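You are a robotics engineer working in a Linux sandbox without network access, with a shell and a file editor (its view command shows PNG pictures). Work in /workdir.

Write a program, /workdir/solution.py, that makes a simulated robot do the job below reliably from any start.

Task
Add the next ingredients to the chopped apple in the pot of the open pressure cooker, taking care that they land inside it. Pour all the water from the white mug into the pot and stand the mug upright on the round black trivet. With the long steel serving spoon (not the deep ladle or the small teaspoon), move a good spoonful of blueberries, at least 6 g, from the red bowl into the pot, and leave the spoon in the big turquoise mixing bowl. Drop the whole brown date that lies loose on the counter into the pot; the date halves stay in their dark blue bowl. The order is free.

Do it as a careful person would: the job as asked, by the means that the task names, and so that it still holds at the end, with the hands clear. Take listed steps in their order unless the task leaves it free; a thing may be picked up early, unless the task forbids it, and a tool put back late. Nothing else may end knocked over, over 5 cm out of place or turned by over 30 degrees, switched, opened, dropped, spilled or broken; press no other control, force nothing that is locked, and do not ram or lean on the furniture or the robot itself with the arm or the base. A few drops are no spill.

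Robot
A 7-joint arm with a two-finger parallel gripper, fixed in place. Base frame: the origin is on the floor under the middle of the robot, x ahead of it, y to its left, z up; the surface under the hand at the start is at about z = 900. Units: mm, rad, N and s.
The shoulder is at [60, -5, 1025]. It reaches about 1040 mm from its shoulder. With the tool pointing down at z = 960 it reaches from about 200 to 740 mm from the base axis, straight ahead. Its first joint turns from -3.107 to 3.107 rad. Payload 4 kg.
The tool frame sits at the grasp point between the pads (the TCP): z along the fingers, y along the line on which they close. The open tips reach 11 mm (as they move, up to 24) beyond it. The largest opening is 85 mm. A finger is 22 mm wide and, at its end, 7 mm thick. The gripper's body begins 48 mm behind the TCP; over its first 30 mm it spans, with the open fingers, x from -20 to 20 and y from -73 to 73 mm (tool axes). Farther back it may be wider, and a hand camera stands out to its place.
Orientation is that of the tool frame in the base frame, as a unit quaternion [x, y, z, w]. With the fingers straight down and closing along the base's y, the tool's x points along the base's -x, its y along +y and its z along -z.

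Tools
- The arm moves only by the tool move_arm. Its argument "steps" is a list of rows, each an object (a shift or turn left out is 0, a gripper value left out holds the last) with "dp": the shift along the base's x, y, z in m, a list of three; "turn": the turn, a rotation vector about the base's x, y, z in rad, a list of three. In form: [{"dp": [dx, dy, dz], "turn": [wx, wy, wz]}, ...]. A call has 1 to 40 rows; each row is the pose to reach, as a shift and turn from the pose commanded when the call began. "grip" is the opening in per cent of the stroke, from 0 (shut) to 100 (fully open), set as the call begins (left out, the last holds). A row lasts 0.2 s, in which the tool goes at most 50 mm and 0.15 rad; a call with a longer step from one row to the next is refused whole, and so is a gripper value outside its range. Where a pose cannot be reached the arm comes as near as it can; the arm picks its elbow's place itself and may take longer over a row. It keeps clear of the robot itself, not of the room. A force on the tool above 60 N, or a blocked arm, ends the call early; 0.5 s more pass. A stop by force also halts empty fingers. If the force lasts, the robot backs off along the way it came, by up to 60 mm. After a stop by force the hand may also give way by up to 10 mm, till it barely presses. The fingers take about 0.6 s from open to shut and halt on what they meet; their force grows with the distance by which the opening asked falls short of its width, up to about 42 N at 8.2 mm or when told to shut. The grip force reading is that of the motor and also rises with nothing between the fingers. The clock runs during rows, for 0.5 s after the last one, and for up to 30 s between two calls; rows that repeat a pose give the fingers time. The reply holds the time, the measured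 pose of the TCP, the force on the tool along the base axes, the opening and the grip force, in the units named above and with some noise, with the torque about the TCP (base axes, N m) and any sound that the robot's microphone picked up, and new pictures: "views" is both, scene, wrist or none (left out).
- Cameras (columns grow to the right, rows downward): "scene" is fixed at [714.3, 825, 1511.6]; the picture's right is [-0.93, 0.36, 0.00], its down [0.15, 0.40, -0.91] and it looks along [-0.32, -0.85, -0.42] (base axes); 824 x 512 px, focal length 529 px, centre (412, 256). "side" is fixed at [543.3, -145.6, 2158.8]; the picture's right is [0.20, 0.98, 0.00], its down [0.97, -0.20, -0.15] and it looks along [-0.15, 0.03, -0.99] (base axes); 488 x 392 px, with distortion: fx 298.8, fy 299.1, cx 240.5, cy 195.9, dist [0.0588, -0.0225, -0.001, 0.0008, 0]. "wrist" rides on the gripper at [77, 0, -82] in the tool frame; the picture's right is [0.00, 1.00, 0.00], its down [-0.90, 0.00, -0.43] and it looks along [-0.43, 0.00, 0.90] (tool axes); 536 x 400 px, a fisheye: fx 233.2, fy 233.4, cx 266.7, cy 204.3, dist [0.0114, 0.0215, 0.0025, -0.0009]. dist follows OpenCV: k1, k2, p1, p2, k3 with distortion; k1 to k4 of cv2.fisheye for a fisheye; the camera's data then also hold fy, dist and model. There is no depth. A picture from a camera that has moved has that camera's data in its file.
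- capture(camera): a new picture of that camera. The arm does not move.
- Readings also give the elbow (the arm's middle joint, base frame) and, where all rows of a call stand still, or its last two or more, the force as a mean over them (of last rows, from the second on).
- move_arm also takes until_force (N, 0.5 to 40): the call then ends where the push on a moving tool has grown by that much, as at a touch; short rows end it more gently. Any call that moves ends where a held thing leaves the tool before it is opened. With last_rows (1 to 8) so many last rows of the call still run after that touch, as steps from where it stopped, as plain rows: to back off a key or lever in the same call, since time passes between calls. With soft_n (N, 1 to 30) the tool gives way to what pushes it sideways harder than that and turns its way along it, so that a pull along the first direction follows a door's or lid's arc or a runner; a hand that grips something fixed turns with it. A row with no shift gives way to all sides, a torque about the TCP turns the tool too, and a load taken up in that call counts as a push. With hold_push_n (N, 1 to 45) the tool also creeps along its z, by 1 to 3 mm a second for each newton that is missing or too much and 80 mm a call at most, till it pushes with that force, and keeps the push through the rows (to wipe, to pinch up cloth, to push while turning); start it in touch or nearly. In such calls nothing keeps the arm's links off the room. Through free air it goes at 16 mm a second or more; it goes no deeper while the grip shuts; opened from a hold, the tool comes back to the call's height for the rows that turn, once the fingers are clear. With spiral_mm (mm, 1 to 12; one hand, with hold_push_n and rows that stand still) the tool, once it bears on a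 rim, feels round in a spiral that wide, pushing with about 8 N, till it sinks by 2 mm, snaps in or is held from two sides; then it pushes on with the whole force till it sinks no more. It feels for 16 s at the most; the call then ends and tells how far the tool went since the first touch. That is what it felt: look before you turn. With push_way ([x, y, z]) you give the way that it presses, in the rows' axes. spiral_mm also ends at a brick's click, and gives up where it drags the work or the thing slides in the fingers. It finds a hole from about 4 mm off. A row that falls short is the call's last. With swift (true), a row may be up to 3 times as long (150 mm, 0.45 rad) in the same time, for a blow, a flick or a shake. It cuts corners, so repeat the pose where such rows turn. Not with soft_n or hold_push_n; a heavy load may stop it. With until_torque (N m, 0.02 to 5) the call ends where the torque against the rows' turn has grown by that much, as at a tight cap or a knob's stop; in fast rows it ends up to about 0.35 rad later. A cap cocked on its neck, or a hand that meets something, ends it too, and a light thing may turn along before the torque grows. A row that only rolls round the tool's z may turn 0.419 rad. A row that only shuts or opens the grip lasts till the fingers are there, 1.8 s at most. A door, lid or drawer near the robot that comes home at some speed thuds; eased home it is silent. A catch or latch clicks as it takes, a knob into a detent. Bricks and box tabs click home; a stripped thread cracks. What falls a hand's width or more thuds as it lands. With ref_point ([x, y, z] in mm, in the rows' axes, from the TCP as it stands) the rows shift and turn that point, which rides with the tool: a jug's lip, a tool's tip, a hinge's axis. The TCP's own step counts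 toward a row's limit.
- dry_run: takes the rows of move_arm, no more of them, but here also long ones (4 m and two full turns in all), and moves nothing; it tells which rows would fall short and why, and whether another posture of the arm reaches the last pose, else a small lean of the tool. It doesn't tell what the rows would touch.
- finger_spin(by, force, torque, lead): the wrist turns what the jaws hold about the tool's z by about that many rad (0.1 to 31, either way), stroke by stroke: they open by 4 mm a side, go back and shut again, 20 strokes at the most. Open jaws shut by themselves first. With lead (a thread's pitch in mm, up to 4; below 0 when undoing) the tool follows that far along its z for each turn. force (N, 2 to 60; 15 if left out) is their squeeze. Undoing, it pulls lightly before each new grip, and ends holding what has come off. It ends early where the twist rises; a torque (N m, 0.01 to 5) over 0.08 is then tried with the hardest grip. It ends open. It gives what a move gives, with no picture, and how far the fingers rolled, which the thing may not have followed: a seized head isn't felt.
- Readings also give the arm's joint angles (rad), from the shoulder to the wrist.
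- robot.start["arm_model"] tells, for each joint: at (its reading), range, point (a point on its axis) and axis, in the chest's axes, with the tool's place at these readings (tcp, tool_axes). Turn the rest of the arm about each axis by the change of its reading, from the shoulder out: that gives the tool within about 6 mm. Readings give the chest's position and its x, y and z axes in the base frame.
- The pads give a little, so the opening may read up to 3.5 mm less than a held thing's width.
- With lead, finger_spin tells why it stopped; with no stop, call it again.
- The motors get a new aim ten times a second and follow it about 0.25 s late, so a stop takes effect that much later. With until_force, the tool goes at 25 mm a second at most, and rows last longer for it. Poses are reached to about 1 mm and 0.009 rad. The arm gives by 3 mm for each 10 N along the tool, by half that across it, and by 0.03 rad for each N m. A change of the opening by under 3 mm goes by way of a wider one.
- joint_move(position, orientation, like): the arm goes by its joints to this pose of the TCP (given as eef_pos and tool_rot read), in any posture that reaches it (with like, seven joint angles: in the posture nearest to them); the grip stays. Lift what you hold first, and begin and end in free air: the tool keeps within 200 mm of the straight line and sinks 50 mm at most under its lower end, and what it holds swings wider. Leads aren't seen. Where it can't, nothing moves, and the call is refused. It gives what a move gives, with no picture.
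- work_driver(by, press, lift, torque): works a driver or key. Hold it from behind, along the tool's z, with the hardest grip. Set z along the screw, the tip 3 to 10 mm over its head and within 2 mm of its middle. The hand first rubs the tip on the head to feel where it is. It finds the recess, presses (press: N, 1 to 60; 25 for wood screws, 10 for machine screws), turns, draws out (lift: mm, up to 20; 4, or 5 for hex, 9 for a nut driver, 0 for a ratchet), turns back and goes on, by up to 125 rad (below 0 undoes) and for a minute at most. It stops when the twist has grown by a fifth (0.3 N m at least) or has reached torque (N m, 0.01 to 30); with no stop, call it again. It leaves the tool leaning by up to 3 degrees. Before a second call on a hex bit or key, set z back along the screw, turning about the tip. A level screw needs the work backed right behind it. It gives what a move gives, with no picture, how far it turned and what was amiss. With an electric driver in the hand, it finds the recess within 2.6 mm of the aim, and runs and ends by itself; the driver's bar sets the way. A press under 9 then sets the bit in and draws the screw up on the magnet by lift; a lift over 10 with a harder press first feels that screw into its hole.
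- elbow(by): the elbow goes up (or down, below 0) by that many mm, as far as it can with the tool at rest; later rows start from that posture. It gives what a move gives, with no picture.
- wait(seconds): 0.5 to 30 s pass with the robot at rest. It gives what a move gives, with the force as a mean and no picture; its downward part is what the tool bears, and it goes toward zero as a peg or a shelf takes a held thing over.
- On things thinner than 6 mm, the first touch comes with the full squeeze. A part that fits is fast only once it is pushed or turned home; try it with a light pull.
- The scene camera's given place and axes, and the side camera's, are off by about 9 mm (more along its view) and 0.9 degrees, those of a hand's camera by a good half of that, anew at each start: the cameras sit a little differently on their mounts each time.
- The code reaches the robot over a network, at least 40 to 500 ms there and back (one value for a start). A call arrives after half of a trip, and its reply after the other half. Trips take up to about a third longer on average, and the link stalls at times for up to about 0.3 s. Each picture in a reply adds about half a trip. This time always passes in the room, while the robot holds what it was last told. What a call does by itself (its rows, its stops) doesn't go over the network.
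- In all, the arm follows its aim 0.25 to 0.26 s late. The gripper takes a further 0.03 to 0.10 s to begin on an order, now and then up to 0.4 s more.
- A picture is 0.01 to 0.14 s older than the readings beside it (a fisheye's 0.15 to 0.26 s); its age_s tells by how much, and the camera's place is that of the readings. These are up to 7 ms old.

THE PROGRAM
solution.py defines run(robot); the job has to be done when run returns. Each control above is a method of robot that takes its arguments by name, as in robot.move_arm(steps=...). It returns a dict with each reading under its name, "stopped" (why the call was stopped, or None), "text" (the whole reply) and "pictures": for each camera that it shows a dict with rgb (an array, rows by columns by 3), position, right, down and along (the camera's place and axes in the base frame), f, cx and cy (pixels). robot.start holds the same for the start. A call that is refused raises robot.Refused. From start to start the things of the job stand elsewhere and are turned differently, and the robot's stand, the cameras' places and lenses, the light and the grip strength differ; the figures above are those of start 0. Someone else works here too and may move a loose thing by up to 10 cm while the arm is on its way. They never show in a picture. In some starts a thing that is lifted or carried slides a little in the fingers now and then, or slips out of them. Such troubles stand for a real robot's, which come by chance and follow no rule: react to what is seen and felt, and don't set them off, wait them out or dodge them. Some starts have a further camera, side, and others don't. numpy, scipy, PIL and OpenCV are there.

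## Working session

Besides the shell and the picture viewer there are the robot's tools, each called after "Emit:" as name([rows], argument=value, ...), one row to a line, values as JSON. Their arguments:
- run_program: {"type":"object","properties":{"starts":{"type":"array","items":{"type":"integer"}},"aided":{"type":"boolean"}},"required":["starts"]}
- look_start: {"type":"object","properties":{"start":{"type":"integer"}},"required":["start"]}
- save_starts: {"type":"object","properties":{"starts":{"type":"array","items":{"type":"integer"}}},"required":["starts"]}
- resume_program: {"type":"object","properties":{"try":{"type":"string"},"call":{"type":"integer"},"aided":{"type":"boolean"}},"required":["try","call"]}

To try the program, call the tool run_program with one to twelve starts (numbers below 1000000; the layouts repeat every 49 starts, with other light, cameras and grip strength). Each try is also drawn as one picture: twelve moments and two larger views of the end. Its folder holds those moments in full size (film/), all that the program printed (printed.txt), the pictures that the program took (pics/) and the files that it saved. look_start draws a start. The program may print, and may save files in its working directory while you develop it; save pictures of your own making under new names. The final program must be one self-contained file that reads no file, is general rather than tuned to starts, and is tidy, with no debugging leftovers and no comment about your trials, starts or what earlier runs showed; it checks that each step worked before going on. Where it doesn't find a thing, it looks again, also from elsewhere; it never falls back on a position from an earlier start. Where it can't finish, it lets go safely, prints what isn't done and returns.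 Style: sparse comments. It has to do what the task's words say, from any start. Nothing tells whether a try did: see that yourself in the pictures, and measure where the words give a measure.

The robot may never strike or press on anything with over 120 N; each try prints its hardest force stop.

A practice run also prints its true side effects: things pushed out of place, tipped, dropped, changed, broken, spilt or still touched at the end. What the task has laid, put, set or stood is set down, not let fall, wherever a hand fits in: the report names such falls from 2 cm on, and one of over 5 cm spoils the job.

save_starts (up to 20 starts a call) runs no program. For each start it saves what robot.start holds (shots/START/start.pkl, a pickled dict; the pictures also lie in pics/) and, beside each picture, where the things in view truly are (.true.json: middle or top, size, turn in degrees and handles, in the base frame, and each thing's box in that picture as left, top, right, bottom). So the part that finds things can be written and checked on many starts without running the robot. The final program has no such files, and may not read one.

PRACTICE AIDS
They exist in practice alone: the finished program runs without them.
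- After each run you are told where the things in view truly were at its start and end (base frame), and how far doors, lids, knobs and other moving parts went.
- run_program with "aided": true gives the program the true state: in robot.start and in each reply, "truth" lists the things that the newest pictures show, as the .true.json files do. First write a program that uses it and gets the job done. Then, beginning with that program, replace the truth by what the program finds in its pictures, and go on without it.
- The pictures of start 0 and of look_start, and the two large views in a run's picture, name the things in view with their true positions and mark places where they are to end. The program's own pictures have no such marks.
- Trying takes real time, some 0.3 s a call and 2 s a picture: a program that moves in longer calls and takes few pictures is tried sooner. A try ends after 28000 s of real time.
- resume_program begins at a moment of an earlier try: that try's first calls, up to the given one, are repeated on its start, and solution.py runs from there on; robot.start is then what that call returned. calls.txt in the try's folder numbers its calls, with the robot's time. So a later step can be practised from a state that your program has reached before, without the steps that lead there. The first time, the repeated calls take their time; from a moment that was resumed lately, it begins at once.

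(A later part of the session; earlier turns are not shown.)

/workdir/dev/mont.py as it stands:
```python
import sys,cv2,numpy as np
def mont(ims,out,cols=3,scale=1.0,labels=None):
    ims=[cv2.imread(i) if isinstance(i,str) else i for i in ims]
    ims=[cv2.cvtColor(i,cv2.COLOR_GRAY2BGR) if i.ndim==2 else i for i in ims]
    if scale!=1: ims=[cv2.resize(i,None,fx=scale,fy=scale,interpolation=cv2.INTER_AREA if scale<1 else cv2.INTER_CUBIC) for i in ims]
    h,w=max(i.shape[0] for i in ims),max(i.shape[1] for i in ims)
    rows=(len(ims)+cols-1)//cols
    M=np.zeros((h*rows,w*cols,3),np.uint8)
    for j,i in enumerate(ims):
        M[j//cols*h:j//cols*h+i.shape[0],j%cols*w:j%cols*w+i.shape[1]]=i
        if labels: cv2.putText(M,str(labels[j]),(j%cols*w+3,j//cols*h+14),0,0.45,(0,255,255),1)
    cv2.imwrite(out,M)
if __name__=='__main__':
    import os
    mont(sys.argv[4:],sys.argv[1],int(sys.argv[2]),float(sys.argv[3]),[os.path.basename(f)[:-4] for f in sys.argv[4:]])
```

```bash
cd /workdir; cat dev/p0.py dev/p1.py dev/p2.py
```

```text
from collections import namedtuple
from contextlib import suppress
from functools import lru_cache
from itertools import product

import cv2
import numpy as np
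from scipy import ndimage
from scipy.optimize import least_squares, minimize
from scipy.spatial.transform import Rotation

COUNTER = 900.0
UP = np.array([0.0, 0.0, 1.0])
DOWN = np.diag([1.0, -1.0, -1.0])
rad = np.radians


# ---------------------------------------------------------------- geometry

def flat(angle):
    angle = np.asarray(angle, float)
    return np.stack([np.cos(angle), np.sin(angle), 0 * angle], -1)


def wrap(angle):
    return (angle + np.pi) % (2 * np.pi) - np.pi


def at(place, z):
    return np.array([place[0], place[1], z], float)


def gap(a, b):
    return float(np.hypot(a[0] - b[0], a[1] - b[1]))


def bearing(a, b):
    return float(np.arctan2(b[1] - a[1], b[0] - a[0]))


def turn(vector):
    return Rotation.from_rotvec(vector).as_matrix()


def turn_of(matrix):
    return Rotation.from_matrix(matrix).as_rotvec()


def rx(a):
    return turn([a, 0, 0])


def ry(a):
    return turn([0, a, 0])


def rz(a):
    return turn([0, 0, a])


def compose(a, b):
    return a[0] + a[1] @ b[0], a[1] @ b[1]


def inverse(pose):
    return -pose[1].T @ pose[0], pose[1].T


def shifted(pose, by):
    return pose[0] + by, pose[1]


def apart(a, b):
    return np.linalg.norm(a[0] - b[0]) + 100 * np.linalg.norm(turn_of(a[1] @ b[1].T))


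def pinned(point, to, R):
    """The pose with these axes that has a point of its own at a place."""
    return to - R @ point, R


def tool(heading, lean, bank=0.0):
    """Tool axes with the camera ahead and the fingers leaning from straight down toward the heading."""
    return rz(heading) @ rx(bank) @ ry(-lean) @ DOWN


def angles(R):
    heading, bank, pitch = Rotation.from_matrix(R @ DOWN).as_euler('ZXY')
    return heading, -pitch, bank


# ---------------------------------------------------------------- the hand

CAMERA_AT = np.array([77.0, 0.0, -82.0])
CAMERA_AXES = np.array([[0, -0.903, -0.43], [1, 0, 0], [0, -0.43, 0.903]])


def fingertip(width):
    """How far the fingertips reach beyond the TCP."""
    return np.sqrt(57 ** 2 - (min(width, 85) / 2 - 5) ** 2) - 32.5


def hand_boxes(width):
    """Pads, linkages, palm and what lies behind them, as (x0, x1, y0, y1, z0, z1) in the tool frame."""
    w, tip = width / 2, fingertip(width)
    return [(-11, 11, w, w + 8, tip - 38, tip), (-11, 11, -w - 8, -w, tip - 38, tip),
            (-19, 19, w, w + 31, -100, tip - 37), (-19, 19, -w - 31, -w, -100, tip - 37),
            (-20, 20, -64, 64, -100, -57), (-42, 42, -42, 42, -310, -100),
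            (-58, -35, -20, 20, -123, -87), (60, 102, -22, 22, -116, -76), (38, 80, -46, 46, -168, -138)]


def box_points(box, step):
    axes = [np.linspace(a, b, int((b - a) / step) + 2) for a, b in np.reshape(box, (3, 2))]
    points = np.stack(np.meshgrid(*axes, indexing='ij'), -1)
    shell = np.ones(points.shape[:3], bool)
    shell[1:-1, 1:-1, 1:-1] = False
    return points[shell]


@lru_cache
def hand_points(width):
    return np.vstack([box_points(box, 16) for box in hand_boxes(width) + [(-20, 20, -40, 40, -57, -48)]])


# ---------------------------------------------------------------- arm

# Joint angles, their least margin to a limit, how far the wrist is bent down, and the ends of the forearm.
# With too little bend the wrist is near its singularity, and a move by the joints could roll the forearm over.
Posture = namedtuple('Posture', 'q margin bend elbow wrist')


class Arm:
    def __init__(self, robot):
        self.robot = robot
        model, chest = robot.start['arm_model'], np.array(robot.start['chest position'])
        points = np.array(model['point']) + chest
        self.shoulder = at(points[0], points[1][2])
        self.links = np.linalg.norm(np.diff([points[1], points[3], points[5], model['tcp'] + chest], axis=0), axis=1)
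        self.limits = np.array(model['range'], float)
        self.limits[1, 0] = -0.65  # leaning back any farther, the elbow would swing out to the side
        self.note(robot.start)

    def note(self, reply):
        self.reply = reply
        self.p = np.array(reply['eef_pos'], float)
        self.R = Rotation.from_quat(reply['tool_rot']).as_matrix()
        self.width = reply['width']
        return reply

    @property
    def pose(self):
        return self.p, self.R

    def azimuth(self, p):
        return bearing(self.shoulder, p)

    def posture(self, p, R):
        """The arm at a pose with its elbow up, or None if it is out of reach."""
        upper, fore, hand = self.links
        reach = p - hand * R[:, 2] - self.shoulder
        d = np.linalg.norm(reach)
        if not abs(upper - fore) + 1 < d < upper + fore - 8:
            return None
        q4 = np.arccos((d * d - upper ** 2 - fore ** 2) / (2 * upper * fore))
        q1 = self.azimuth(p) + wrap(np.arctan2(reach[1], reach[0]) - self.azimuth(p))
        q2 = np.arccos(reach[2] / d) - np.arctan2(fore * np.sin(q4), upper + fore * np.cos(q4))
        wrist = (rz(q1) @ ry(q2 + q4)).T @ R @ rz(np.pi)
        q5, q6, q7 = Rotation.from_matrix(wrist).as_euler('ZYZ')
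        if abs(q5) > np.pi / 2 and q6 < 0.45:
            q5, q6, q7 = wrap(q5 + np.pi), -q6, wrap(q7 + np.pi)
        q = np.array([q1, q2, 0, q4, -q5, q6, -q7])
        margin = np.minimum(q - self.limits[:, 0], self.limits[:, 1] - q).min()
        elbow = self.shoulder + upper * (np.sin(q2) * flat(q1) + np.cos(q2) * UP)
        return Posture(q, margin, q6 * np.cos(q5), elbow, self.shoulder + reach)

    def jump(self, p, R):
        """Go by the joints, which also puts the elbow back up; failing that by rows, or into any posture."""
        goal = {'position': list(map(float, p)), 'orientation': Rotation.from_matrix(R).as_quat().tolist()}
        posture = self.posture(p, R)
        if posture.bend > 0.2:
            with suppress(self.robot.Refused):
                return not self.note(self.robot.joint_move(like=posture.q.tolist(), **goal))['stopped']
        way = self.arc(self.pose, (p, R))
        return self.move(way) if self.reaches(way) else not self.note(self.robot.joint_move(**goal))['stopped']

    def hops(self, poses):
        """Those of the poses that are needed for moves by the joints to stay near the way."""
        kept = poses[:1]
        for pose, after in zip(poses, poses[1:]):
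            if max(abs(self.posture(*after).q - self.posture(*kept[-1]).q) / [1.0, 0.5, 1, 0.5, 0.6, 0.5, 1.2]) > 1:
                kept.append(pose)
        return kept[1:] + poses[-1:]

    def raise_elbow(self):
        posture = self.posture(*self.pose)
        if posture and self.reply['elbow'][2] < posture.elbow[2] - 20:
            self.note(self.robot.elbow(by=300))

    def arc(self, start, end):
        """Poses on a way round the robot's base that does not wind the wrist through its stop."""
        def polar(p, R):
            heading, lean, bank = angles(R)
            a = self.azimuth(p)
            return np.array([a, gap(self.shoulder, p), p[2], wrap(heading - a), lean, bank])
        a, b = polar(*start), polar(*end)
        n = int(max(abs(b - a) / [0.1, 50, 50, 0.25, 0.25, 0.25])) + 1
        return [(at(self.shoulder + r * flat(az), z), tool(az + heading, lean, bank))
                for az, r, z, heading, lean, bank in np.linspace(a, b, n + 1)[1:]]

    def rows(self, poses, origin):
        return [{'dp': ((p - origin[0]) / 1000).tolist(), 'turn': turn_of(R @ origin[1].T).tolist()} for p, R in poses]

    def reaches(self, poses):
        poses = poses[::-(len(poses) // 40 + 1)][::-1]
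        return 'fall short' not in self.robot.dry_run(steps=self.rows(poses, self.pose))['text']

    def move(self, poses, speed=220.0, spin=0.68, ramp=0.4, hold=0, **options):
        """Run through the poses at no more than speed (mm/s) and spin (rad/s); true if nothing stopped the arm."""
        poses = [(self.p, self.R)] + [(np.asarray(p, float), R) for p, R in poses]
        turns = [turn_of(b[1] @ a[1].T) for a, b in zip(poses, poses[1:])]
        spans = [max(np.linalg.norm(b[0] - a[0]) / speed, np.linalg.norm(w) / spin, 1e-4)
                 for a, b, w in zip(poses, poses[1:], turns)]
        clock = np.r_[0, np.cumsum(spans)]
        n = int(np.ceil((clock[-1] + ramp) / 0.2))
        pace = np.minimum(1, np.minimum(np.arange(n) + 0.5, n - 0.5 - np.arange(n)) * 0.2 / max(ramp, 1e-6))
        way = []
        for t in np.cumsum(pace) / pace.sum() * clock[-1]:
            i = min(np.searchsorted(clock, t, 'right') - 1, len(spans) - 1)
            f = (t - clock[i]) / spans[i]
            way.append((poses[i][0] + f * (poses[i + 1][0] - poses[i][0]), turn(f * turns[i]) @ poses[i][1]))
        way += way[-1:] * hold
        origin = poses[0]
        for i in range(0, len(way), 40):
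            reply = self.note(self.robot.move_arm(steps=self.rows(way[i:i + 40], origin), **options))
            if reply['stopped'] or 'out of reach' in reply['text']:
                return False
            origin = way[i:i + 40][-1]
        return True

    def wait(self, seconds):
        return self.note(self.robot.wait(seconds=seconds))

    def weigh(self):
        return -self.wait(2.0)['mean force'][2]

    def grip(self, width):
        self.note(self.robot.move_arm(steps=[{'dp': [0, 0, 0]}], grip=float(np.clip(width / 85 * 100, 0, 100))))
        return self.width


# ---------------------------------------------------------------- pictures

WOOD = np.array([130.0, 85.0, 52.0])


def tone(rgb, name):
    """How much each pixel has a kind of colour, from 0 to 1."""
    def above(value, low, high):
        return np.clip((value - low) / (high - low), 0, 1)
    r, g, b = np.moveaxis(np.log((cv2.GaussianBlur(rgb, (0, 0), 0.7) + 6) / (WOOD + 6)), -1, 0).astype(np.float32)
    light, red, blue = 0.4 * r + 0.6 * g, r - g, b - g
    grey = above(0.8 * blue - red, 0.18, 0.48)
    plain = grey * above(red, -1.1, -0.7) * above(blue, -0.15, 0.1)
    dark = above(-light, 0.45, 0.95)
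    black = above(-light, 0.2, 0.9) * above(-red, -0.2, 0.0)
    return {
        'foreign': lambda: np.maximum.reduce([grey, above(red, 0.12, 0.32), dark, above(-red, 0.15, 0.3), above(-blue, 0.25, 0.5)]),
        'white': lambda: plain * above(light, -0.35, 0.25),
        'steel': lambda: np.maximum(plain, above(-light, 0.7, 1.1) * above(-red, -0.15, 0.0)),
        'iron': lambda: plain * above(-light, -0.25, 0.1),
        'black': lambda: black,
        'light': lambda: 1 - black,
        'red': lambda: above(red, 0.5, 1.0),
        'teal': lambda: above(-red, 0.8, 1.3) * above(blue, -0.2, 0.05),
        'brown': lambda: above(red, -0.08, 0.15) * above(-red, -1.3, -1.0) * above(red - light, 0.15, 0.75),
        'apple': lambda: above(-blue, -0.2, -0.05) * above(light, -0.3, 0.1) * above(-red, 0.05, 0.2),
    }[name]().astype(np.float32)


class View:
    """One picture with its camera. mount is the camera's turn (rad) and shift (mm) on its mount, in its own axes."""

    def __init__(self, picture, mount, width=85.0, held=()):
        self.picture, self.mount = picture, mount
        self.given = np.column_stack([picture['right'], picture['down'], picture['along']])
        self.focal = np.array([picture['f'], picture.get('fy', picture['f'])])
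        self.centre = np.array([picture['cx'], picture['cy']])
        self.k = np.r_[1, picture['dist']][::-1]
        self.rgb = picture['rgb'].astype(np.float32)
        self.open = self.unblocked(width, held)
        self.tones = {}
        self.balance()

    def pose(self):
        return self.picture['position'] + self.given @ self.mount[3:], self.given @ turn(self.mount[:3])

    def lens(self, c):
        r = np.hypot(c[..., 0], c[..., 1]) + 1e-9
        theta = np.arctan2(r, c[..., 2])
        return c[..., :2] * (theta * np.polyval(self.k, theta ** 2) / r)[..., None] * self.focal + self.centre

    def project(self, points):
        origin, axes = self.pose()
        return self.lens((points - origin) @ axes)

    def on_plane(self, pixels, z):
        xy = (np.asarray(pixels, float) - self.centre) / self.focal
        r = np.hypot(xy[..., 0], xy[..., 1]) + 1e-9
        theta = r
        for _ in range(8):
            theta = r / np.polyval(self.k, theta ** 2)
        origin, axes = self.pose()
        ray = np.concatenate([xy * (np.sin(theta) / r)[..., None], np.cos(theta)[..., None]], -1) @ axes.T
        return origin + ray * ((z - origin[2]) / np.minimum(ray[..., 2], -1e-3))[..., None]

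    def unblocked(self, width, held):
        """Pixels that show the room and not the hand, what it holds or the lens's dark edge."""
        mask = np.zeros(self.rgb.shape[:2], np.uint8)
        cv2.circle(mask, tuple(int(c) for c in self.centre), int(1.1 * self.focal[0]), 1, -1)
        for points in [box_points(box, 12) for box in hand_boxes(width)[:5]] + list(held):
            pixels = self.lens((points - CAMERA_AT) @ CAMERA_AXES)
            cv2.fillConvexPoly(mask, cv2.convexHull(np.clip(pixels, -999, 999).astype(np.int32)), 0)
        return cv2.erode(mask, np.ones((19, 19), np.uint8)).astype(np.float32)

    def balance(self):
        """Scale the colours so that the counter's wood has the same colour in every picture."""
        r, g, b = np.moveaxis(cv2.GaussianBlur(self.rgb, (0, 0), 1.5) + 2, -1, 0)
        wood = (self.open > 0) & (r > 1.15 * g) & (r < 2.1 * g) & (g > 1.12 * b) & (g < 2.4 * b) & (r > 40)
        if wood.sum() > 500:
            self.rgb *= (WOOD / np.median(self.rgb[wood], axis=0)).astype(np.float32)

    def tone(self, name):
        if name not in self.tones:
            self.tones[name] = tone(self.rgb, name)
        return self.tones[name]

    def sample(self, image, points):
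        pixels = self.project(points).astype(np.float32)
        return cv2.remap(image, pixels[..., 0], pixels[..., 1], cv2.INTER_LINEAR)


def grid(centre, half, step, z):
    a = np.arange(-round(half / step), round(half / step) + 1) * step
    x, y = np.meshgrid(centre[0] + a, centre[1] + a, indexing='ij')
    return np.dstack([x, y, np.full_like(x, z)])


def peak_offset(score, i, j):
    def vertex(a, b, c):
        return 0.5 * (a - c) / min(a - 2 * b + c, -1e-9)
    return np.array([vertex(*score[i - 1:i + 2, j]), vertex(*score[i, j - 1:j + 2])])


def calibrate(views, mount):
    """Fit the mount so that the counter's grain lies at the same place in all views; gives how many patches agree."""
    step, half = 1.5, 22
    middle = np.mean([v.picture['position'] for v in views], axis=0)
    points = grid(middle, 640, step, COUNTER)
    for reach in (14, 3):
        maps = []
        for v in views:
            steep = np.hypot(*(points - v.pose()[0]).T[:2]).T < 1.2 * (v.pose()[0][2] - COUNTER)
            good = v.sample(v.open * (v.tone('foreign') < 0.6), points) * steep > 0.99
            good = cv2.erode(good.astype(np.uint8), np.ones((7, 7), np.uint8)).astype(np.float32)
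            grey = v.sample(np.log(v.rgb[..., 0] + v.rgb[..., 1] + 10), points) * good
            fine, broad = (cv2.GaussianBlur(grey, (0, 0), s) / (cv2.GaussianBlur(good, (0, 0), s) + 1e-6) for s in (1.3, 6))
            maps.append(((fine - broad) * good, cv2.blur(good, (2 * half + 1,) * 2)))
        pairs = []
        for a in range(len(views)):
            for b in range(a):
                pixels = []
                edge = half + reach
                for i, j in np.argwhere(np.minimum(maps[a][1], maps[b][1])[edge:-edge:30, edge:-edge:30] > 0.9) * 30 + edge:
                    score = cv2.matchTemplate(maps[b][0][i - edge:i + edge + 1, j - edge:j + edge + 1],
                                              maps[a][0][i - half:i + half + 1, j - half:j + half + 1], cv2.TM_CCOEFF_NORMED)
                    m, n = np.unravel_index(score.argmax(), score.shape)
                    if score[m, n] > 0.45 and 0 < m < 2 * reach and 0 < n < 2 * reach:
                        shift = (np.array([m, n]) - reach + peak_offset(score, m, n)) * step
                        pixels.append([views[a].project(points[i, j]), views[b].project(points[i, j] + at(shift, 0))])
                if pixels:
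                    pairs.append((views[a], views[b], np.array(pixels)))

        def misfit(x):
            mount[:] = x
            errors = [(a.on_plane(px[:, 0], COUNTER) - b.on_plane(px[:, 1], COUNTER))[:, :2].ravel() for a, b, px in pairs]
            return np.concatenate(errors + [x / [0.02, 0.02, 0.02, 10, 10, 10]])
        for scale in (3.0, 0.6):
            fit = least_squares(misfit, mount.copy(), loss='cauchy', f_scale=scale, x_scale=[0.003] * 3 + [1] * 3)
            mount[:] = fit.x
    return int((np.abs(fit.fun) < 1).sum()) // 2
```

```bash
cd /workdir; cat dev/p3.py
```

```text
# ---------------------------------------------------------------- the things: sizes in mm, heights above the counter

MUG_RADIUS, MUG_HEIGHT, TRIVET_HEIGHT, POT_HEIGHT, APPLE_HEIGHT, SPOON_TIP = 39.0, 95.0, 18.0, 225.0, 155.0, 134.0


def spoon_half_width(s):
    handle = np.interp(s, [-134, -129, -100, -37, 35, 48, 56], [3, 8.5, 9, 6.5, 4, 5, 10], 0, 0)
    bowl = 28.1 * np.sqrt(np.clip(1 - ((s - 89) / np.where(s < 89, 37.5, 45)) ** 2, 0, 1))
    return np.maximum(handle, bowl)


def spoon_height(s):
    return np.interp(s, [-134, -100, -70, 0, 35, 55], [1, 2, 5, 16.5, 21, 19.5])


def outline(x, y, z):
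    """Points of a closed, counter-clockwise outline and their outward normals."""
    points = np.column_stack(np.broadcast_arrays(x, y, z)).astype(float)
    along = np.roll(points, -1, 0) - np.roll(points, 1, 0)
    normals = np.cross(along, UP)
    return points, normals / np.linalg.norm(normals, axis=1, keepdims=True)


def oval(a, b, z, n=72):
    t = np.arange(n) * 2 * np.pi / n
    return outline(a * np.cos(t), b * np.sin(t), z)


def spoon_outline(first=-SPOON_TIP, inset=0.0):
    s = np.r_[-134, -132, np.arange(-128, 50, 6), 89 + np.cos(np.linspace(2.7, 0.1, 22)) * np.linspace(37.5, 45, 22)]
    s = s[s >= first]
    w, z = spoon_half_width(s), spoon_height(s)
    points, normals = outline(np.r_[s, s[::-1]], np.r_[-w, w[::-1]], np.r_[z, z[::-1]])
    return points - inset * normals, normals


def ring(inner, outer, stretch=1.0):
    return lambda x, y: (np.hypot(x / stretch, y) >= inner) & (np.hypot(x / stretch, y) <= outer)


def spoon_part(first, last):
    return lambda x, y: (np.abs(y) < spoon_half_width(x)) & (x >= first) & (x <= last)


def spoon_border(x, y):
    def within(margin):
        return (np.abs(y) < spoon_half_width(x * SPOON_TIP / (SPOON_TIP + margin)) + margin) & (np.abs(x) < SPOON_TIP + margin)
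    return within(14) & ~within(4)


# height and size of the top, turns to try, (colour, weight, area) of its look, colour inside its edge, that edge, least score
Shape = namedtuple('Shape', 'z size turns areas edge_tone edge least')
SHAPES = {
    'mug': Shape(MUG_HEIGHT, 52, [0], [('white', 1, ring(32, 39)), ('steel', 0.3, ring(0, 25)), ('white', -0.3, ring(0, 20)),
                                       ('white', -0.8, ring(42, 50))], 'white', oval(39.3, 39.3, MUG_HEIGHT), 0.45),
    'date': Shape(10, 38, rad(np.arange(0, 180, 15)), [('brown', 1, ring(0, 11.5, 1.75)), ('brown', -0.7, ring(15, 21, 1.6)),
                                                       ('foreign', -1, ring(15, 21, 1.6))], 'brown', oval(21.5, 12.3, 10, 36), 0.3),
    'spoon': Shape(14, 150, rad(np.arange(0, 360, 4)), [('steel', 0.55, spoon_part(-134, 50)), ('steel', 0.45, spoon_part(50, 134)),
                                                        ('foreign', -1, spoon_border)], 'steel', spoon_outline(), 0.45),
    'trivet': Shape(15, 106, [0], [('iron', 0.8, ring(82, 90)), ('iron', 0.3, ring(0, 80)), ('iron', -1, ring(94, 104))],
                    'iron', oval(89.5, 89.5, 15), 0.45),
    'red bowl': Shape(54, 100, [0], [('red', 1, ring(72, 86)), ('red', -0.5, ring(0, 30)), ('red', -0.7, ring(90, 99))],
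                      'red', oval(87, 87, 54), 0.5),
    'mixing bowl': Shape(85, 120, [0], [('teal', 1, ring(70, 104)), ('teal', -0.7, ring(108, 118))], 'teal', oval(105, 105, 85), 0.5),
    'pot': Shape(POT_HEIGHT, 118, [0], [('black', 1, ring(102, 116)), ('black', -0.7, ring(0, 98)), ('apple', 0.5, ring(0, 85))],
                 'light', oval(99, 99, POT_HEIGHT), 0.35),
}
Place = namedtuple('Place', 'p yaw score')


def tone_maps(views, names, points):
    """Colours at the points, averaged over the views that show them, steep views counting most."""
    total, weight = 0, 0
    for v in views:
        ray = v.pose()[0] - points
        layers = v.sample(np.dstack([v.open] + [v.tone(n) for n in names]), points)
        w = (layers[..., :1] > 0.99) * (ray[..., 2:] ** 2 / (ray ** 2).sum(-1, keepdims=True)) ** 2
        total, weight = total + w * layers[..., 1:], weight + w
    return (total / (weight + 1e-6)).astype(np.float32), weight[..., 0]


def search(views, name, centre, reach, least=None, taken=()):
    """The best match of a thing's look within reach of the centre, at its height and not inside a taken tube, or None."""
    shape = SHAPES[name]
    step = 3.0 if reach > 300 else 2.0
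    points = grid(centre, reach + shape.size, step, centre[2] + shape.z)
    names = sorted({area[0] for area in shape.areas})
    maps = tone_maps(views, names, points)[0]
    for x, y, _, radius, top in taken:
        if top > shape.z + centre[2] - COUNTER:
            maps[np.hypot(points[..., 0] - x, points[..., 1] - y) < radius] = 0
    local = grid([0, 0], shape.size, step, 0)
    n = len(local) // 2
    points = points[n:-n, n:-n]
    far = np.hypot(points[..., 0] - centre[0], points[..., 1] - centre[1]) > reach
    best = Place(None, 0, -1)
    for yaw in shape.turns:
        x, y, _ = np.moveaxis(local @ rz(yaw), -1, 0)
        pattern = np.zeros(x.shape + (len(names),), np.float32)
        for colour, weight, area in shape.areas:
            pattern[..., names.index(colour)] += weight * area(x, y) / area(x, y).sum()
        score = cv2.matchTemplate(maps.reshape(maps.shape[:2] + (-1,)), pattern, cv2.TM_CCORR) - far
        if score.max() > best.score:
            best = Place(at(points[np.unravel_index(score.argmax(), score.shape)], centre[2]), yaw, float(score.max()))
    return best if best.score >= (least or shape.least) else None


def edge_score(view, colour, points, normals, blur):
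    """How much stronger a colour is just inside an outline than just outside it."""
    pixels = view.project(points)
    across = view.project(points + normals) - pixels
    across *= blur / (np.linalg.norm(across, axis=1, keepdims=True) + 1e-9)

    def read(image, where):
        return ndimage.map_coordinates(image, where.T[::-1], order=1)
    seen = read(view.open, pixels)
    step = read(view.tone(colour), pixels - across) - read(view.tone(colour), pixels + across)
    return (step * seen).sum() / max(seen.sum(), 0.4 * len(seen))


def contrast(view, image, points, normals, blur):
    """How clear an edge of any colour lies along each of several outlines."""
    pixels = view.project(points)
    across = view.project(points + normals) - pixels
    across *= blur / np.linalg.norm(across, axis=-1, keepdims=True)
    inner, outer = (cv2.remap(image, (pixels + side * across).astype(np.float32), None, cv2.INTER_LINEAR) for side in (-1, 1))
    return np.tanh(np.linalg.norm(inner - outer, axis=-1)).mean(-1)


def climb(score, steps, blurs=(4.0, 1.8)):
    x = np.zeros(len(steps))
    for blur in blurs:
        simplex = x + np.vstack([np.zeros(len(x)), np.diag(steps) * blur / 4])
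        result = minimize(lambda x: -score(x, blur), x, method='Nelder-Mead',
                          options={'initial_simplex': simplex, 'xatol': 0.02, 'fatol': 1e-4, 'maxfev': 300})
        x = result.x
    return x, -result.fun


def refine(view, name, place):
    """Move a thing's outline onto its edge in the picture."""
    shape = SHAPES[name]
    points, normals = shape.edge
    turning = len(shape.turns) > 1

    def pose(x):
        return place.p + at(x, 0), place.yaw + (x[2] / shape.size if turning else 0)

    def score(x, blur):
        p, yaw = pose(x)
        R = rz(yaw)
        return edge_score(view, shape.edge_tone, p + points @ R.T, normals @ R.T, blur)
    x, best = climb(score, [3.0] * (2 + turning))
    return Place(*pose(x), best)


def best_bearing(views, colour, place, inside, outside):
    """The turn about a place that brings the inside points onto a colour and the outside points off it."""
    yaws = rad(np.arange(0, 360, 2))
    turns = Rotation.from_rotvec(np.outer(yaws, UP)).as_matrix()
    score = 0
    for sign, points in ((1, inside), (-1, outside)):
        maps, weight = tone_maps(views, [colour], place.p + np.einsum('aij,nj->ani', turns, points))
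        seen = weight > 0
        score = score + sign * (maps[..., 0] * seen).sum(1) / np.maximum(seen.sum(1), 0.3 * len(points))
    score = ndimage.uniform_filter1d(score, 3, mode='wrap')
    return place._replace(yaw=yaws[score.argmax()])


def mug_handle(views, mug):
    x, z = np.array([46, 52, 58, 64, 69, 72]), np.array([84, 85, 84, 79, 70, 58])

    def strips(*offsets):
        return np.vstack([np.column_stack([x, 0 * x + y, z]) for y in offsets])
    return best_bearing(views, 'white', mug, strips(-4, 0, 4), strips(-14, -11, 11, 14))


def cooker_lid(views, pot):
    def disc(*radii):
        y, z, _ = np.vstack([oval(r, r, 0, 36)[0] for r in radii]).T
        return np.column_stack([140 + 0.17 * z, y, 328 + z])
    return best_bearing(views, 'white', pot, disc(40, 80, 100, 112), disc(132, 145))


def share(view, colour, centre, radius):
    """The share of a level disc that has a colour, so far as the picture shows the disc."""
    points = grid(centre, radius, 2.0, centre[2])
    seen = view.sample(view.open, points) * (np.linalg.norm(points - centre, axis=-1) < radius)
    return float((view.sample(view.tone(colour), points) * seen).sum() / max(seen.sum(), 1))


def count_berries(view, spoon):
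    """How many berries show in the bowl of a spoon with this pose. Their mirror images in the steel are darker."""
    points = grid([91, 0], 45, 0.5, 17)
    s, y, _ = np.moveaxis(points, -1, 0)
    rgb = cv2.GaussianBlur(view.sample(view.rgb, spoon[0] + points @ spoon[1].T), (0, 0), 1.2)
    r, g, b = np.moveaxis(rgb + 6, -1, 0)
    purple = np.clip((np.sqrt(r * b) / g - 1.1) / 0.15, 0, 1) * np.clip(rgb.mean(-1) / 20 - 1, 0, 1)
    purple = cv2.GaussianBlur(purple * ((np.abs(y) < spoon_half_width(s) - 3) & (s > 58) & (s < 132)), (0, 0), 4)
    count = 0
    while purple.max() > 0.25:
        cv2.circle(purple, cv2.minMaxLoc(purple)[3], 16, 0, -1)
        count += 1
    return count
```

```bash
cd /workdir; cat dev/p4.py dev/dbg.py dev/off.py dev/spoononly.py
```

```text
# ---------------------------------------------------------------- planning

DATE_OPENING, SPOON_OPENING, LAY_PITCH, CARRY_PITCH, HANDLE_SLOPE = 52, 34, 33, -7, 0.15
# The way of the spoon's tip through the berries: ahead of the bowl's middle, above the counter, and the spoon's pitch.
SCOOP = [(45, 110, 0), (40, 70, 8), (20, 45, 30), (-25, 35, 58), (-28, 12, 58), (5, 11, 44), (40, 12, 31), (54, 15, 26),
         (62, 24, 21), (68, 35, 15), (73, 48, 9), (62, 68, 0), (50, 95, -5), (45, 135, CARRY_PITCH)]
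# Each thing as upright tubes in its own frame: x, y, inner radius, outer radius, height.
TUBES = {
    'mug': [(0, 0, 0, 40, 95), (50, 0, 0, 9, 88), (68, 0, 0, 9, 88)],
    'date': [(-9, 0, 0, 13, 19), (9, 0, 0, 13, 19)],
    'spoon': [(s, 0, 0, spoon_half_width(s) + 3, spoon_height(s) + 2) for s in range(-126, 120, 18)],
    'trivet': [(0, 0, 0, 90, TRIVET_HEIGHT)],
    'red bowl': [(0, 0, 76, 88, 55), (0, 0, 0, 80, 26)],
    'mixing bowl': [(0, 0, 94, 106, 86), (0, 0, 80, 106, 40)],
    'pot': [(0, 0, 88, 137, POT_HEIGHT + 2), (0, 0, 0, 155, 190), (-130, 0, 0, 40, 220)]
    + [(163, y, 0, 35, 335 + np.sqrt(121 ** 2 - (1.2 * y) ** 2)) for y in range(-100, 101, 25)],
}
BODIES = {
    'date': np.vstack([oval(21, 12, z, 10)[0] for z in (0, 19)]),
    'spoon': np.vstack([spoon_outline()[0][::2], oval(26, 17, 4, 12)[0] + [90, 0, 0], [[92, 0, 0]]]),
    'mug': np.vstack([oval(39, 39, z, 16)[0] for z in (0, 32, 64, 95)] + [box_points((48, 77, -7, 7, 12, 87), 20)]),
}
# What shows of a held thing: its outlines, the contrast of a clear edge, the least score,
# how far under the TCP the pads hold it, and how far it may slide (along, up, aside, pitch, roll).
Rims = namedtuple('Rims', 'outlines contrast least depth slides')
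RIMS = {'spoon': Rims([spoon_outline(30, 0.4)], 0.7, 0.58, 15, (8, 3, 1.5, 90, 14)),
        'mug': Rims([oval(r, r, z, 36) for r, z in ((39.3, 95), (36.3, 95), (35, 6))], 0.25, 0.6, 0, (9, 45, 2, 25, 0.5))}
# A held thing, with the tool's pose in the thing's frame, now and as it was taken.
Load = namedtuple('Load', 'name grip first', defaults=[None])
Plan = namedtuple('Plan', 'cost poses load', defaults=[None])


def frame(place):
    return place.p, rz(place.yaw)


def load_points(load):
    """A held thing's surface in the tool frame."""
    return (BODIES[load.name] - load.grip[0]) @ load.grip[1]


def carried(width, load):
    return np.vstack([hand_points(width)] + ([load_points(load)] if load else []))


def refit(view, load, pose):
    """The load as a picture shows it, for it may have slid or turned between the pads; None if the picture is unclear."""
    rims, (p, R) = RIMS[load.name], load.first
    pivot = p - rims.depth * UP
    points, normals = (np.vstack(part) for part in zip(*rims.outlines))
    points, normals, axle = (points - pivot) @ R, normals @ R, (pivot - p) @ R
    ways = np.array([np.cross(R[:, 1], UP), UP, R[:, 1]]) @ R
    handle = ry(-HANDLE_SLOPE)[:, 0] @ R
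    image = np.log(cv2.GaussianBlur(view.rgb, (0, 0), 0.7) + 15) / rims.contrast

    def tilts(slides):
        return turn(np.outer(slides[:, 3] / 100, [0, 1, 0])) @ turn(np.outer(slides[:, 4] / 30, handle))

    def scores(slides, blur):
        turns = (pose[1] @ tilts(slides)).transpose(0, 2, 1)
        moved = pose[0] + pose[1] @ axle + (points + (slides[:, :3] @ ways)[:, None]) @ turns
        return contrast(view, image, moved, normals @ turns, blur) - 0.05 * ((slides / rims.slides) ** 2).sum(1)
    along, up, _, _, roll = (np.arange(-(n // step), n // step + 1) * step for n, step in zip(rims.slides, (1, 3, 1, 1, 4)))
    coarse = np.array(list(product(along, up, [0], np.arange(-64, 33, 2), roll)))
    start = coarse[scores(coarse, 2.5).argmax()]
    x, score = climb(lambda x, blur: scores((start + x)[None], blur)[0], [2.0] * 5, (2.5, 1.5))
    x += start
    x[4] *= abs(x[4]) > 6
    tilt = tilts(x[None])[0]
    grip = inverse((axle + tilt @ (x[:3] @ ways - pivot @ R), tilt @ R.T))
    refit.score = score; refit.x = x  # DEV
    return load._replace(grip=grip) if score > rims.least else None


def low_grip(x, height, width, heading, lean):
    """A grip on something flat, with the pads just off the counter."""
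    z = 2.5 + fingertip(width) * np.cos(lean) + 11 * np.sin(lean)
    return at([x, 0] - (z - height) * np.tan(lean) * flat(heading)[:2], z), tool(heading, lean)


class Room:
    """Where things stand, and which ways of doing a step keep the hand clear of them."""

    def __init__(self, arm):
        self.arm, self.places, self.clutter, self.tried = arm, {}, [], []

    def tubes(self, skip):
        tubes = self.clutter + [(*self.arm.shoulder[:2], 0, 60, 250)]
        for name, place in self.places.items():
            if name not in skip:
                for x, y, inner, outer, top in TUBES[name]:
                    x, y, top = place.p + rz(place.yaw) @ [x, y, top - COUNTER]
                    tubes.append((x, y, inner, outer, top))
        return np.array(tubes)

    def clearance(self, points, tubes, enough):
        points = points[points[:, 2].argsort()] - [0, 0, COUNTER]
        outside = np.maximum(points[:, :2].min(0) - tubes[:, :2], tubes[:, :2] - points[:, :2].max(0)).max(1)
        for x, y, inner, outer, top in tubes[(outside < tubes[:, 3] + enough) & (tubes[:, 4] + enough > points[0, 2])]:
            low = points[:np.searchsorted(points[:, 2], top + enough)]
            r = np.hypot(low[:, 0] - x, low[:, 1] - y)
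            side = np.maximum(np.maximum(inner - r, r - outer), 0)
            enough = np.hypot(side, np.maximum(low[:, 2] - top, 0)).min(initial=enough)
        return enough

    def choose(self, plans, width, skip=(), enough=15.0, spare=0.08, then=None):
        """The plan that does best on its own cost, clearance, ease for the arm and not having been tried; None if none is safe."""
        tubes = self.tubes(skip)
        best = Plan(np.inf, None)
        for plan in sorted(plans, key=lambda plan: plan.cost):
            if plan.cost >= best.cost:
                break
            postures = [self.arm.posture(*pose) for pose in plan.poses]
            if not all(posture and posture.margin > spare for posture in postures):
                continue
            strain = np.max([(0.2 - s.margin, 0.35 - s.bend, -0.15 - s.q[1]) for s in postures], axis=0).clip(0) @ [60, 10, 15]
            cost = plan.cost + strain + 5 * sum(apart(plan.poses[0], pose) < 60 for pose in self.tried)
            if cost >= best.cost:
                continue
            body = carried(width, plan.load)
            room = min(self.clearance(np.vstack([p + body @ R.T for p, R in plan.poses]), tubes, enough),
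                       self.clearance(np.vstack([np.linspace(s.wrist, s.elbow, 6) for s in postures]), tubes, enough + 60) - 60)
            cost += 30 * (1 - room / enough)
            if room > 3 and cost < best.cost:
                cost += then(plan) if then else 0
                best = plan._replace(cost=cost) if cost < best.cost else best
        return best if best.poses else None

    def headings(self, name, step=15):
        """Headings at a thing, with a small cost for turning away from the radial one."""
        radial = self.arm.azimuth(self.places[name].p)
        return [(radial + rad(a), abs(a) / 30) for a in range(-165, 166, step)]

    def route(self, end, load):
        """A way to a pose: up, in toward the base if need be, round, out and down."""
        def moved(pose, z, radius=np.inf):
            r = min(gap(self.arm.shoulder, pose[0]), radius)
            return at(self.arm.shoulder + r * flat(self.arm.azimuth(pose[0])), z), pose[1]
        plans, start, width = [], self.arm.pose, round(self.arm.width)
        levels = []
        for p, R in (start, end):
            lowest = p[2] + (carried(width, load) @ R[2]).min() - COUNTER
            lifts = {max(height - lowest, 0) for height in (70, 110, 180, 240, 290, 340)}
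            levels.append([(p[2] + lift, lift / 300 + max(110 - lowest - lift, 0) / 3) for lift in lifts])
        for (a, up), (b, down), (i, radius) in product(*levels, enumerate((np.inf, 540, 450, 380))):
            stops = [moved(start, a), moved(start, a, radius), moved(end, b, radius), moved(end, b)]
            poses = stops[:1] + [pose for pair in zip(stops, stops[1:]) for pose in self.arm.arc(*pair)]
            plans.append(Plan(up + down + 0.4 * i, poses, load))
        plan = self.choose(plans, width, enough=45, spare=0)
        return plan and plan.poses + [end]

    def viewpoint(self, name, load, level):
        """A pose that shows a thing, clear of the fingers and of what they hold."""
        shape, plans = SHAPES[name], []
        target = self.places[name].p + shape.z * UP
        leans = [angles(load.grip[1])[1]] if level else rad([15, 35, 55])
        distance, low = 200 + shape.size, 0.5 - shape.size / (200 + shape.size)
        sights = [(-np.sin(low), 0, np.cos(low))]
        if load and load.name in RIMS:
            distance, sights = distance + 65, [(-0.1, -0.55, 0.83), (-0.1, 0.55, 0.83)]
        for (heading, cost), lean, sight, more in product(self.headings(name, 30), leans, sights, (0, 60, 120)):
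            R = tool(heading, lean)
            p = target - R @ (CAMERA_AT + np.multiply(sight, distance + more))
            plans.append(Plan(cost + 3 * lean + more / 30, [(p, R)], load))
        return self.choose(plans, round(self.arm.width), enough=40)

    # Each plan below starts at a pose from which the camera sees its thing, and which is free from above.

    def take_date(self):
        plans = []
        for side, skew, lean in product((0, 180), (0, -15, 15, -30, 30), (0, 15, 30)):
            grip = low_grip(0, 10, 23, rad(side + skew), rad(lean))
            pose = compose(frame(self.places['date']), grip)
            turned = abs(wrap(angles(pose[1])[0] - self.arm.azimuth(pose[0])))
            plans.append(Plan(abs(skew) / 4 + lean / 8 + turned, [shifted(pose, z * UP) for z in (70, 35, 0)]))
        return self.choose(plans, DATE_OPENING, ['date'])

    def set_down(self, load, origin):
        """Level, at or near the place where the thing was taken."""
        plans, inward = [], bearing(origin[0], self.places['pot'].p)
        for shift, aside, yaw in product((0, 35), (0, -40, 40), (0, -12, 12, -24, 24)):
            pose = compose((origin[0] + shift * flat(inward + rad(aside)), rz(rad(yaw)) @ origin[1]), load.grip)
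            plans.append(Plan((shift + abs(aside) + abs(yaw)) / 10, [shifted(pose, z * UP) for z in (80, 10)], load))
        return self.choose(plans, round(self.arm.width), spare=0)

    def drop_date(self, load):
        plans = []
        for (heading, cost), lean, z in product(self.headings('pot'), (35, 45, 55, 65), (235, 250, 270)):
            pose = pinned(np.array([0, 0, 15.0]), self.places['pot'].p + z * UP, tool(heading, rad(lean)))
            before = shifted(pose, 110 * UP - 110 * flat(heading))
            plans.append(Plan(cost + z / 8 + lean / 20, [before, shifted(pose, 40 * UP - 30 * flat(heading)), pose], load))
        return self.choose(plans, DATE_OPENING)

    def take_spoon(self):
        """A skewed grip is the last resort: it turns the spoon, which then rolls on its bowl."""
        plans = []
        for (lean, cost), skew in product(((35, 0), (30, 2), (25, 5), (20, 8), (14, 25), (8, 40)), (0, -9, 9, -18, 18)):
            pose = compose(frame(self.places['spoon']), low_grip(5, 17, 9, rad(skew), rad(lean)))
            plans.append(Plan(cost + 5 * abs(skew), [shifted(pose, z * UP) for z in (80, 40, 0)]))
        return self.choose(plans, SPOON_OPENING, ['spoon'])

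    def spoon_poses(self, load, name, heading, steps, point=(SPOON_TIP, 0, 19.5)):
        """Tool poses for steps of the spoon's tip: how far ahead of a thing's middle, how high, pitch and roll."""
        return [compose(pinned(np.array(point), self.places[name].p + x * flat(heading) + z * UP,
                               rz(heading) @ ry(rad(pitch)) @ rx(rad(roll))), load.grip) for x, z, pitch, roll in steps]

    def scoop(self, load):
        steps = [(x, z, pitch, 0) for x, z, pitch in SCOOP]
        plans = [Plan(cost, self.spoon_poses(load, 'red bowl', heading, steps), load) for heading, cost in self.headings('red bowl')]
        return self.choose(plans, 10, ['red bowl'])

    def tip_spoon(self, load):
        plans = []
        for (heading, cost), side, (x, nose) in product(self.headings('pot'), (-1, 1), ((0, 0), (-15, 0), (-25, -8))):
            for z in (245, 260, 275):
                steps = [(x - 130, 285, CARRY_PITCH, 0), (x - 60, 280, CARRY_PITCH, 0), (x, 265, nose, 0)]
                steps += [(x, z, nose + 30 * (roll / 90) ** 2, side * roll) for roll in range(18, 91, 18)]
                plans.append(Plan(cost + (z - 245 - x) / 5, self.spoon_poses(load, 'pot', heading, steps, (90, 0, 15)), load))
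        return self.choose(plans, 10)

    def lay_spoon(self, load):
        plans = []
        steps = [(30, 150, 15, 0), (45, 70, LAY_PITCH, 0), (50, 32, LAY_PITCH, 0), (50, 6, LAY_PITCH, 0)]
        for heading, cost in self.headings('mixing bowl'):
            end = self.places['mixing bowl'].p - 190 * flat(heading)
            crowding = max(200 - gap(end, self.places['trivet'].p), 0) / 10
            plans.append(Plan(cost + crowding, self.spoon_poses(load, 'mixing bowl', heading, steps), load))
        return self.choose(plans, SPOON_OPENING, ['mixing bowl'])

    def take_mug(self):
        """The pads go on the mug's body, with its handle beyond them or under the palm."""
        mug, plans = frame(self.places['mug']), []
        grips = [(a, lean, 71, abs(a) / 15 + abs(lean - 55) / 5) for a in range(-54, 55, 9) for lean in (45, 55, 65)]
        grips += [(180 + a, 50, 78, 8 + abs(a) / 10) for a in range(-20, 21, 10)]
        for a, lean, z, cost in grips:
            pose = compose(mug, (at(-2 * flat(rad(a)), z), tool(rad(a), rad(lean))))
            back = -flat(angles(pose[1])[0])
            turned = abs(wrap(angles(pose[1])[0] - self.arm.azimuth(pose[0])))
            plans.append(Plan(cost + 2 * turned, [shifted(pose, d * back + z * UP) for d, z in ((60, 50), (42, 6), (0, 0))]))

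        def rest(plan):
            load = Load('mug', compose(inverse(mug), plan.poses[-1]))
            pour, stand = self.pour(load), self.stand_mug(load)
            return 0.3 * (pour.cost + stand.cost) if pour and stand else np.inf
        return self.choose(plans, 85, ['mug'], then=rest)

    def pour(self, load):
        """The lip stays over the pot's middle, and is a part of the rim away from both the fingers and the handle."""
        plans, ahead, tilts = [], angles(load.grip[1])[0], rad(np.arange(0, 137, 17))
        lifts = np.maximum(MUG_HEIGHT * np.cos(tilts) - 27, 0) + np.maximum(-110 * np.cos(tilts) - 27, 0)
        for (heading, cost), side, short, z in product(self.headings('pot')[6:-6], (-60, -72, 60, 72), (0, 20), (270, 290, 310)):
            lip, way = ahead + rad(side), heading + rad(side)
            if abs(wrap(lip)) > rad(55):
                spot = self.places['pot'].p - 10 * flat(way) - short * flat(heading)
                poses = [compose(pinned(at(MUG_RADIUS * flat(lip), MUG_HEIGHT), spot + (z + lift) * UP,
                                        rz(way) @ ry(tilt) @ rz(-lip)), load.grip) for tilt, lift in zip(tilts, lifts)]
                cost += (z - 270 + short + abs(side) - 60) / 4
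                poses.insert(0, shifted(poses[0], -150 * flat(heading)))
                plans += [Plan(cost, poses, load), Plan(cost + 25, poses[:-1], load)]
        return self.choose(plans, 78, ['mug'])

    def stand_mug(self, load):
        plans, ahead = [], angles(load.grip[1])[0]
        steps = ((250, 90), (60, 60), (0, 40), (0, 12), (0, 0))
        for (heading, cost), aside in product(self.headings('trivet'), (0, -45, 45)):
            pose = compose((self.places['trivet'].p + TRIVET_HEIGHT * UP, rz(heading - ahead)), load.grip)
            poses = [shifted(pose, z * UP - d * flat(heading + rad(aside))) for d, z in steps]
            plans.append(Plan(cost + abs(aside) / 45, poses, load))
        return self.choose(plans, 85, ['mug', 'trivet'], enough=25)


import pickle, time
class Spy:
    """dev only: logs every call"""
    def __init__(s, robot):
        s._r = robot; s.start = robot.start; s.Refused = robot.Refused; s.log = []; s.shots = []; s.tag = ''; s.last = robot.start
        s.truth = {}
        for t in robot.start.get('truth') or []: s.truth[t['name']] = t
    def __getattr__(s, name):
        def call(**kw):
            try: r = getattr(s._r, name)(**kw)
            except s.Refused as e: s.say('REFUSED', name, e); raise
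            for t in r.get('truth') or []: s.truth[t['name']] = t
            if 'eef_pos' in r: s.last = r
            s.log.append((name, s.tag, kw, {k: v for k, v in r.items() if k not in ('pictures', 'truth')}))
            for c, pic in (r.get('pictures') or {}).items():
                s.shots.append(dict(pic, cam=c, tag=s.tag, call=len(s.log), eef=s.last['eef_pos'], quat=s.last['tool_rot'], width=s.last['width'], truth=r.get('truth')))
            if name == 'dry_run': s.say('  dry', r['text'])
            if name not in ('capture', 'dry_run'):
                extra = [l for l in r['text'].split('\n') if l.split(':')[0] not in ('time_s','eef_pos','tool_rot','wrist_force','moment','width','finger_force','joint angles','elbow','chest position','chest axes','mean force',"joints allow a turn about the tool's z of")]
                h, l, b = np.degrees(angles(Rotation.from_quat(r['tool_rot']).as_matrix()))
                s.say('  #%d %s t%.0f p%s h%.0f l%.0f b%.0f F%s M%s w%s f%s q%s %s' % (len(s.log), name[:4], r['time_s'], r['eef_pos'], h, l, b, r['wrist_force'], r['moment'], r['width'], r['finger_force'], np.round(r['joint angles'], 1).tolist(), ' | '.join(extra)))
            return r
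        return call
    def say(s, *a):
        with open('log.txt', 'a') as f: print(*a, file=f)
    def save(s):
        st = dict(s.start)
        pickle.dump(dict(shots=s.shots, log=s.log, start=st), open('data.pkl', 'wb'))
    def seen(s, name, place):
        tn = {'spoon': 'serving spoon', 'red bowl': 'blueberry bowl', 'pot': 'inner pot'}.get(name, name); t = s.truth.get(tn); e = ''
        if t:
            c = at(t['centre'], 0) - (19 * flat(rad(t['yaw'])) if name == 'mug' else 0)
            e = 'err %s dyaw %.0f' % ((place.p - c)[:2].round(1), np.degrees(wrap(place.yaw - rad(t['yaw']))))
        s.say('SEEN', s.tag, name, place.p.round(1), 'yaw %.0f score %.2f' % (np.degrees(place.yaw), place.score), e)
    def note(s, cook):
        if cook.load: s.shots[-1].update(grip=tuple(cook.load.grip), load=cook.load.name)
        s.shots[-1]['mount'] = cook.mount.copy(); s.shots[-1]['places'] = {n: tuple(p) for n, p in cook.room.places.items()}
    def held(s, old, new, pose, score):
        slide = np.linalg.norm(load_points(new) - load_points(old), axis=1).max()
        t = s.truth.get({'spoon': 'serving spoon'}.get(old.name, old.name)); e = ''
        for load in (old, new):
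            p, R = compose(pose, inverse(load.grip)); c = p + R @ ([19, 0, 47.5] if load.name == 'mug' else [0, 0, 10.8])
            if t: e += ' | %s dtilt %.0f' % ((np.array(t['centre']) - c).round(0), t['tilt'] - np.degrees(np.arccos(R[2, 2])))
        s.shots[-1]['fit'] = tuple(new.grip)
        s.say('HELD', s.tag, old.name, 'score %.2f slide %.1f' % (score, slide), e)
import sys,pickle,glob,time; sys.path.insert(0,'/workdir/dev')
from mont import mont
import os
for f in ['p0','p1','p2','p3','p4']:
    if os.path.exists(f'/workdir/dev/{f}.py'): exec(compile(open(f'/workdir/dev/{f}.py').read(),f,'exec'))
np.set_printoptions(precision=2,suppress=True,linewidth=170)
def load(run): 
    d=pickle.load(open(f'/workdir/runs/{run}/data.pkl','rb')); T={}
    for s in [d['start']]+d['shots']:
        for t in s.get('truth') or []: T.setdefault(t['name'],t)
    d['T']=T; return d
def bgr(rgb): return np.ascontiguousarray(np.clip(rgb,0,255).astype('u1')[...,::-1])
S4=[0,2,5,6,7,9,14,27,31,37]


def run(robot):
    robot = Spy(robot)
    cook = Cook(robot)
    try:
        cook.arm.move([shifted(cook.arm.pose, 100 * UP)])
        cook.survey()
        print(cook.attempt('spoon', cook.spoon_berries), cook.attempt('spoon', cook.lay_spoon))
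    finally: robot.save()
```

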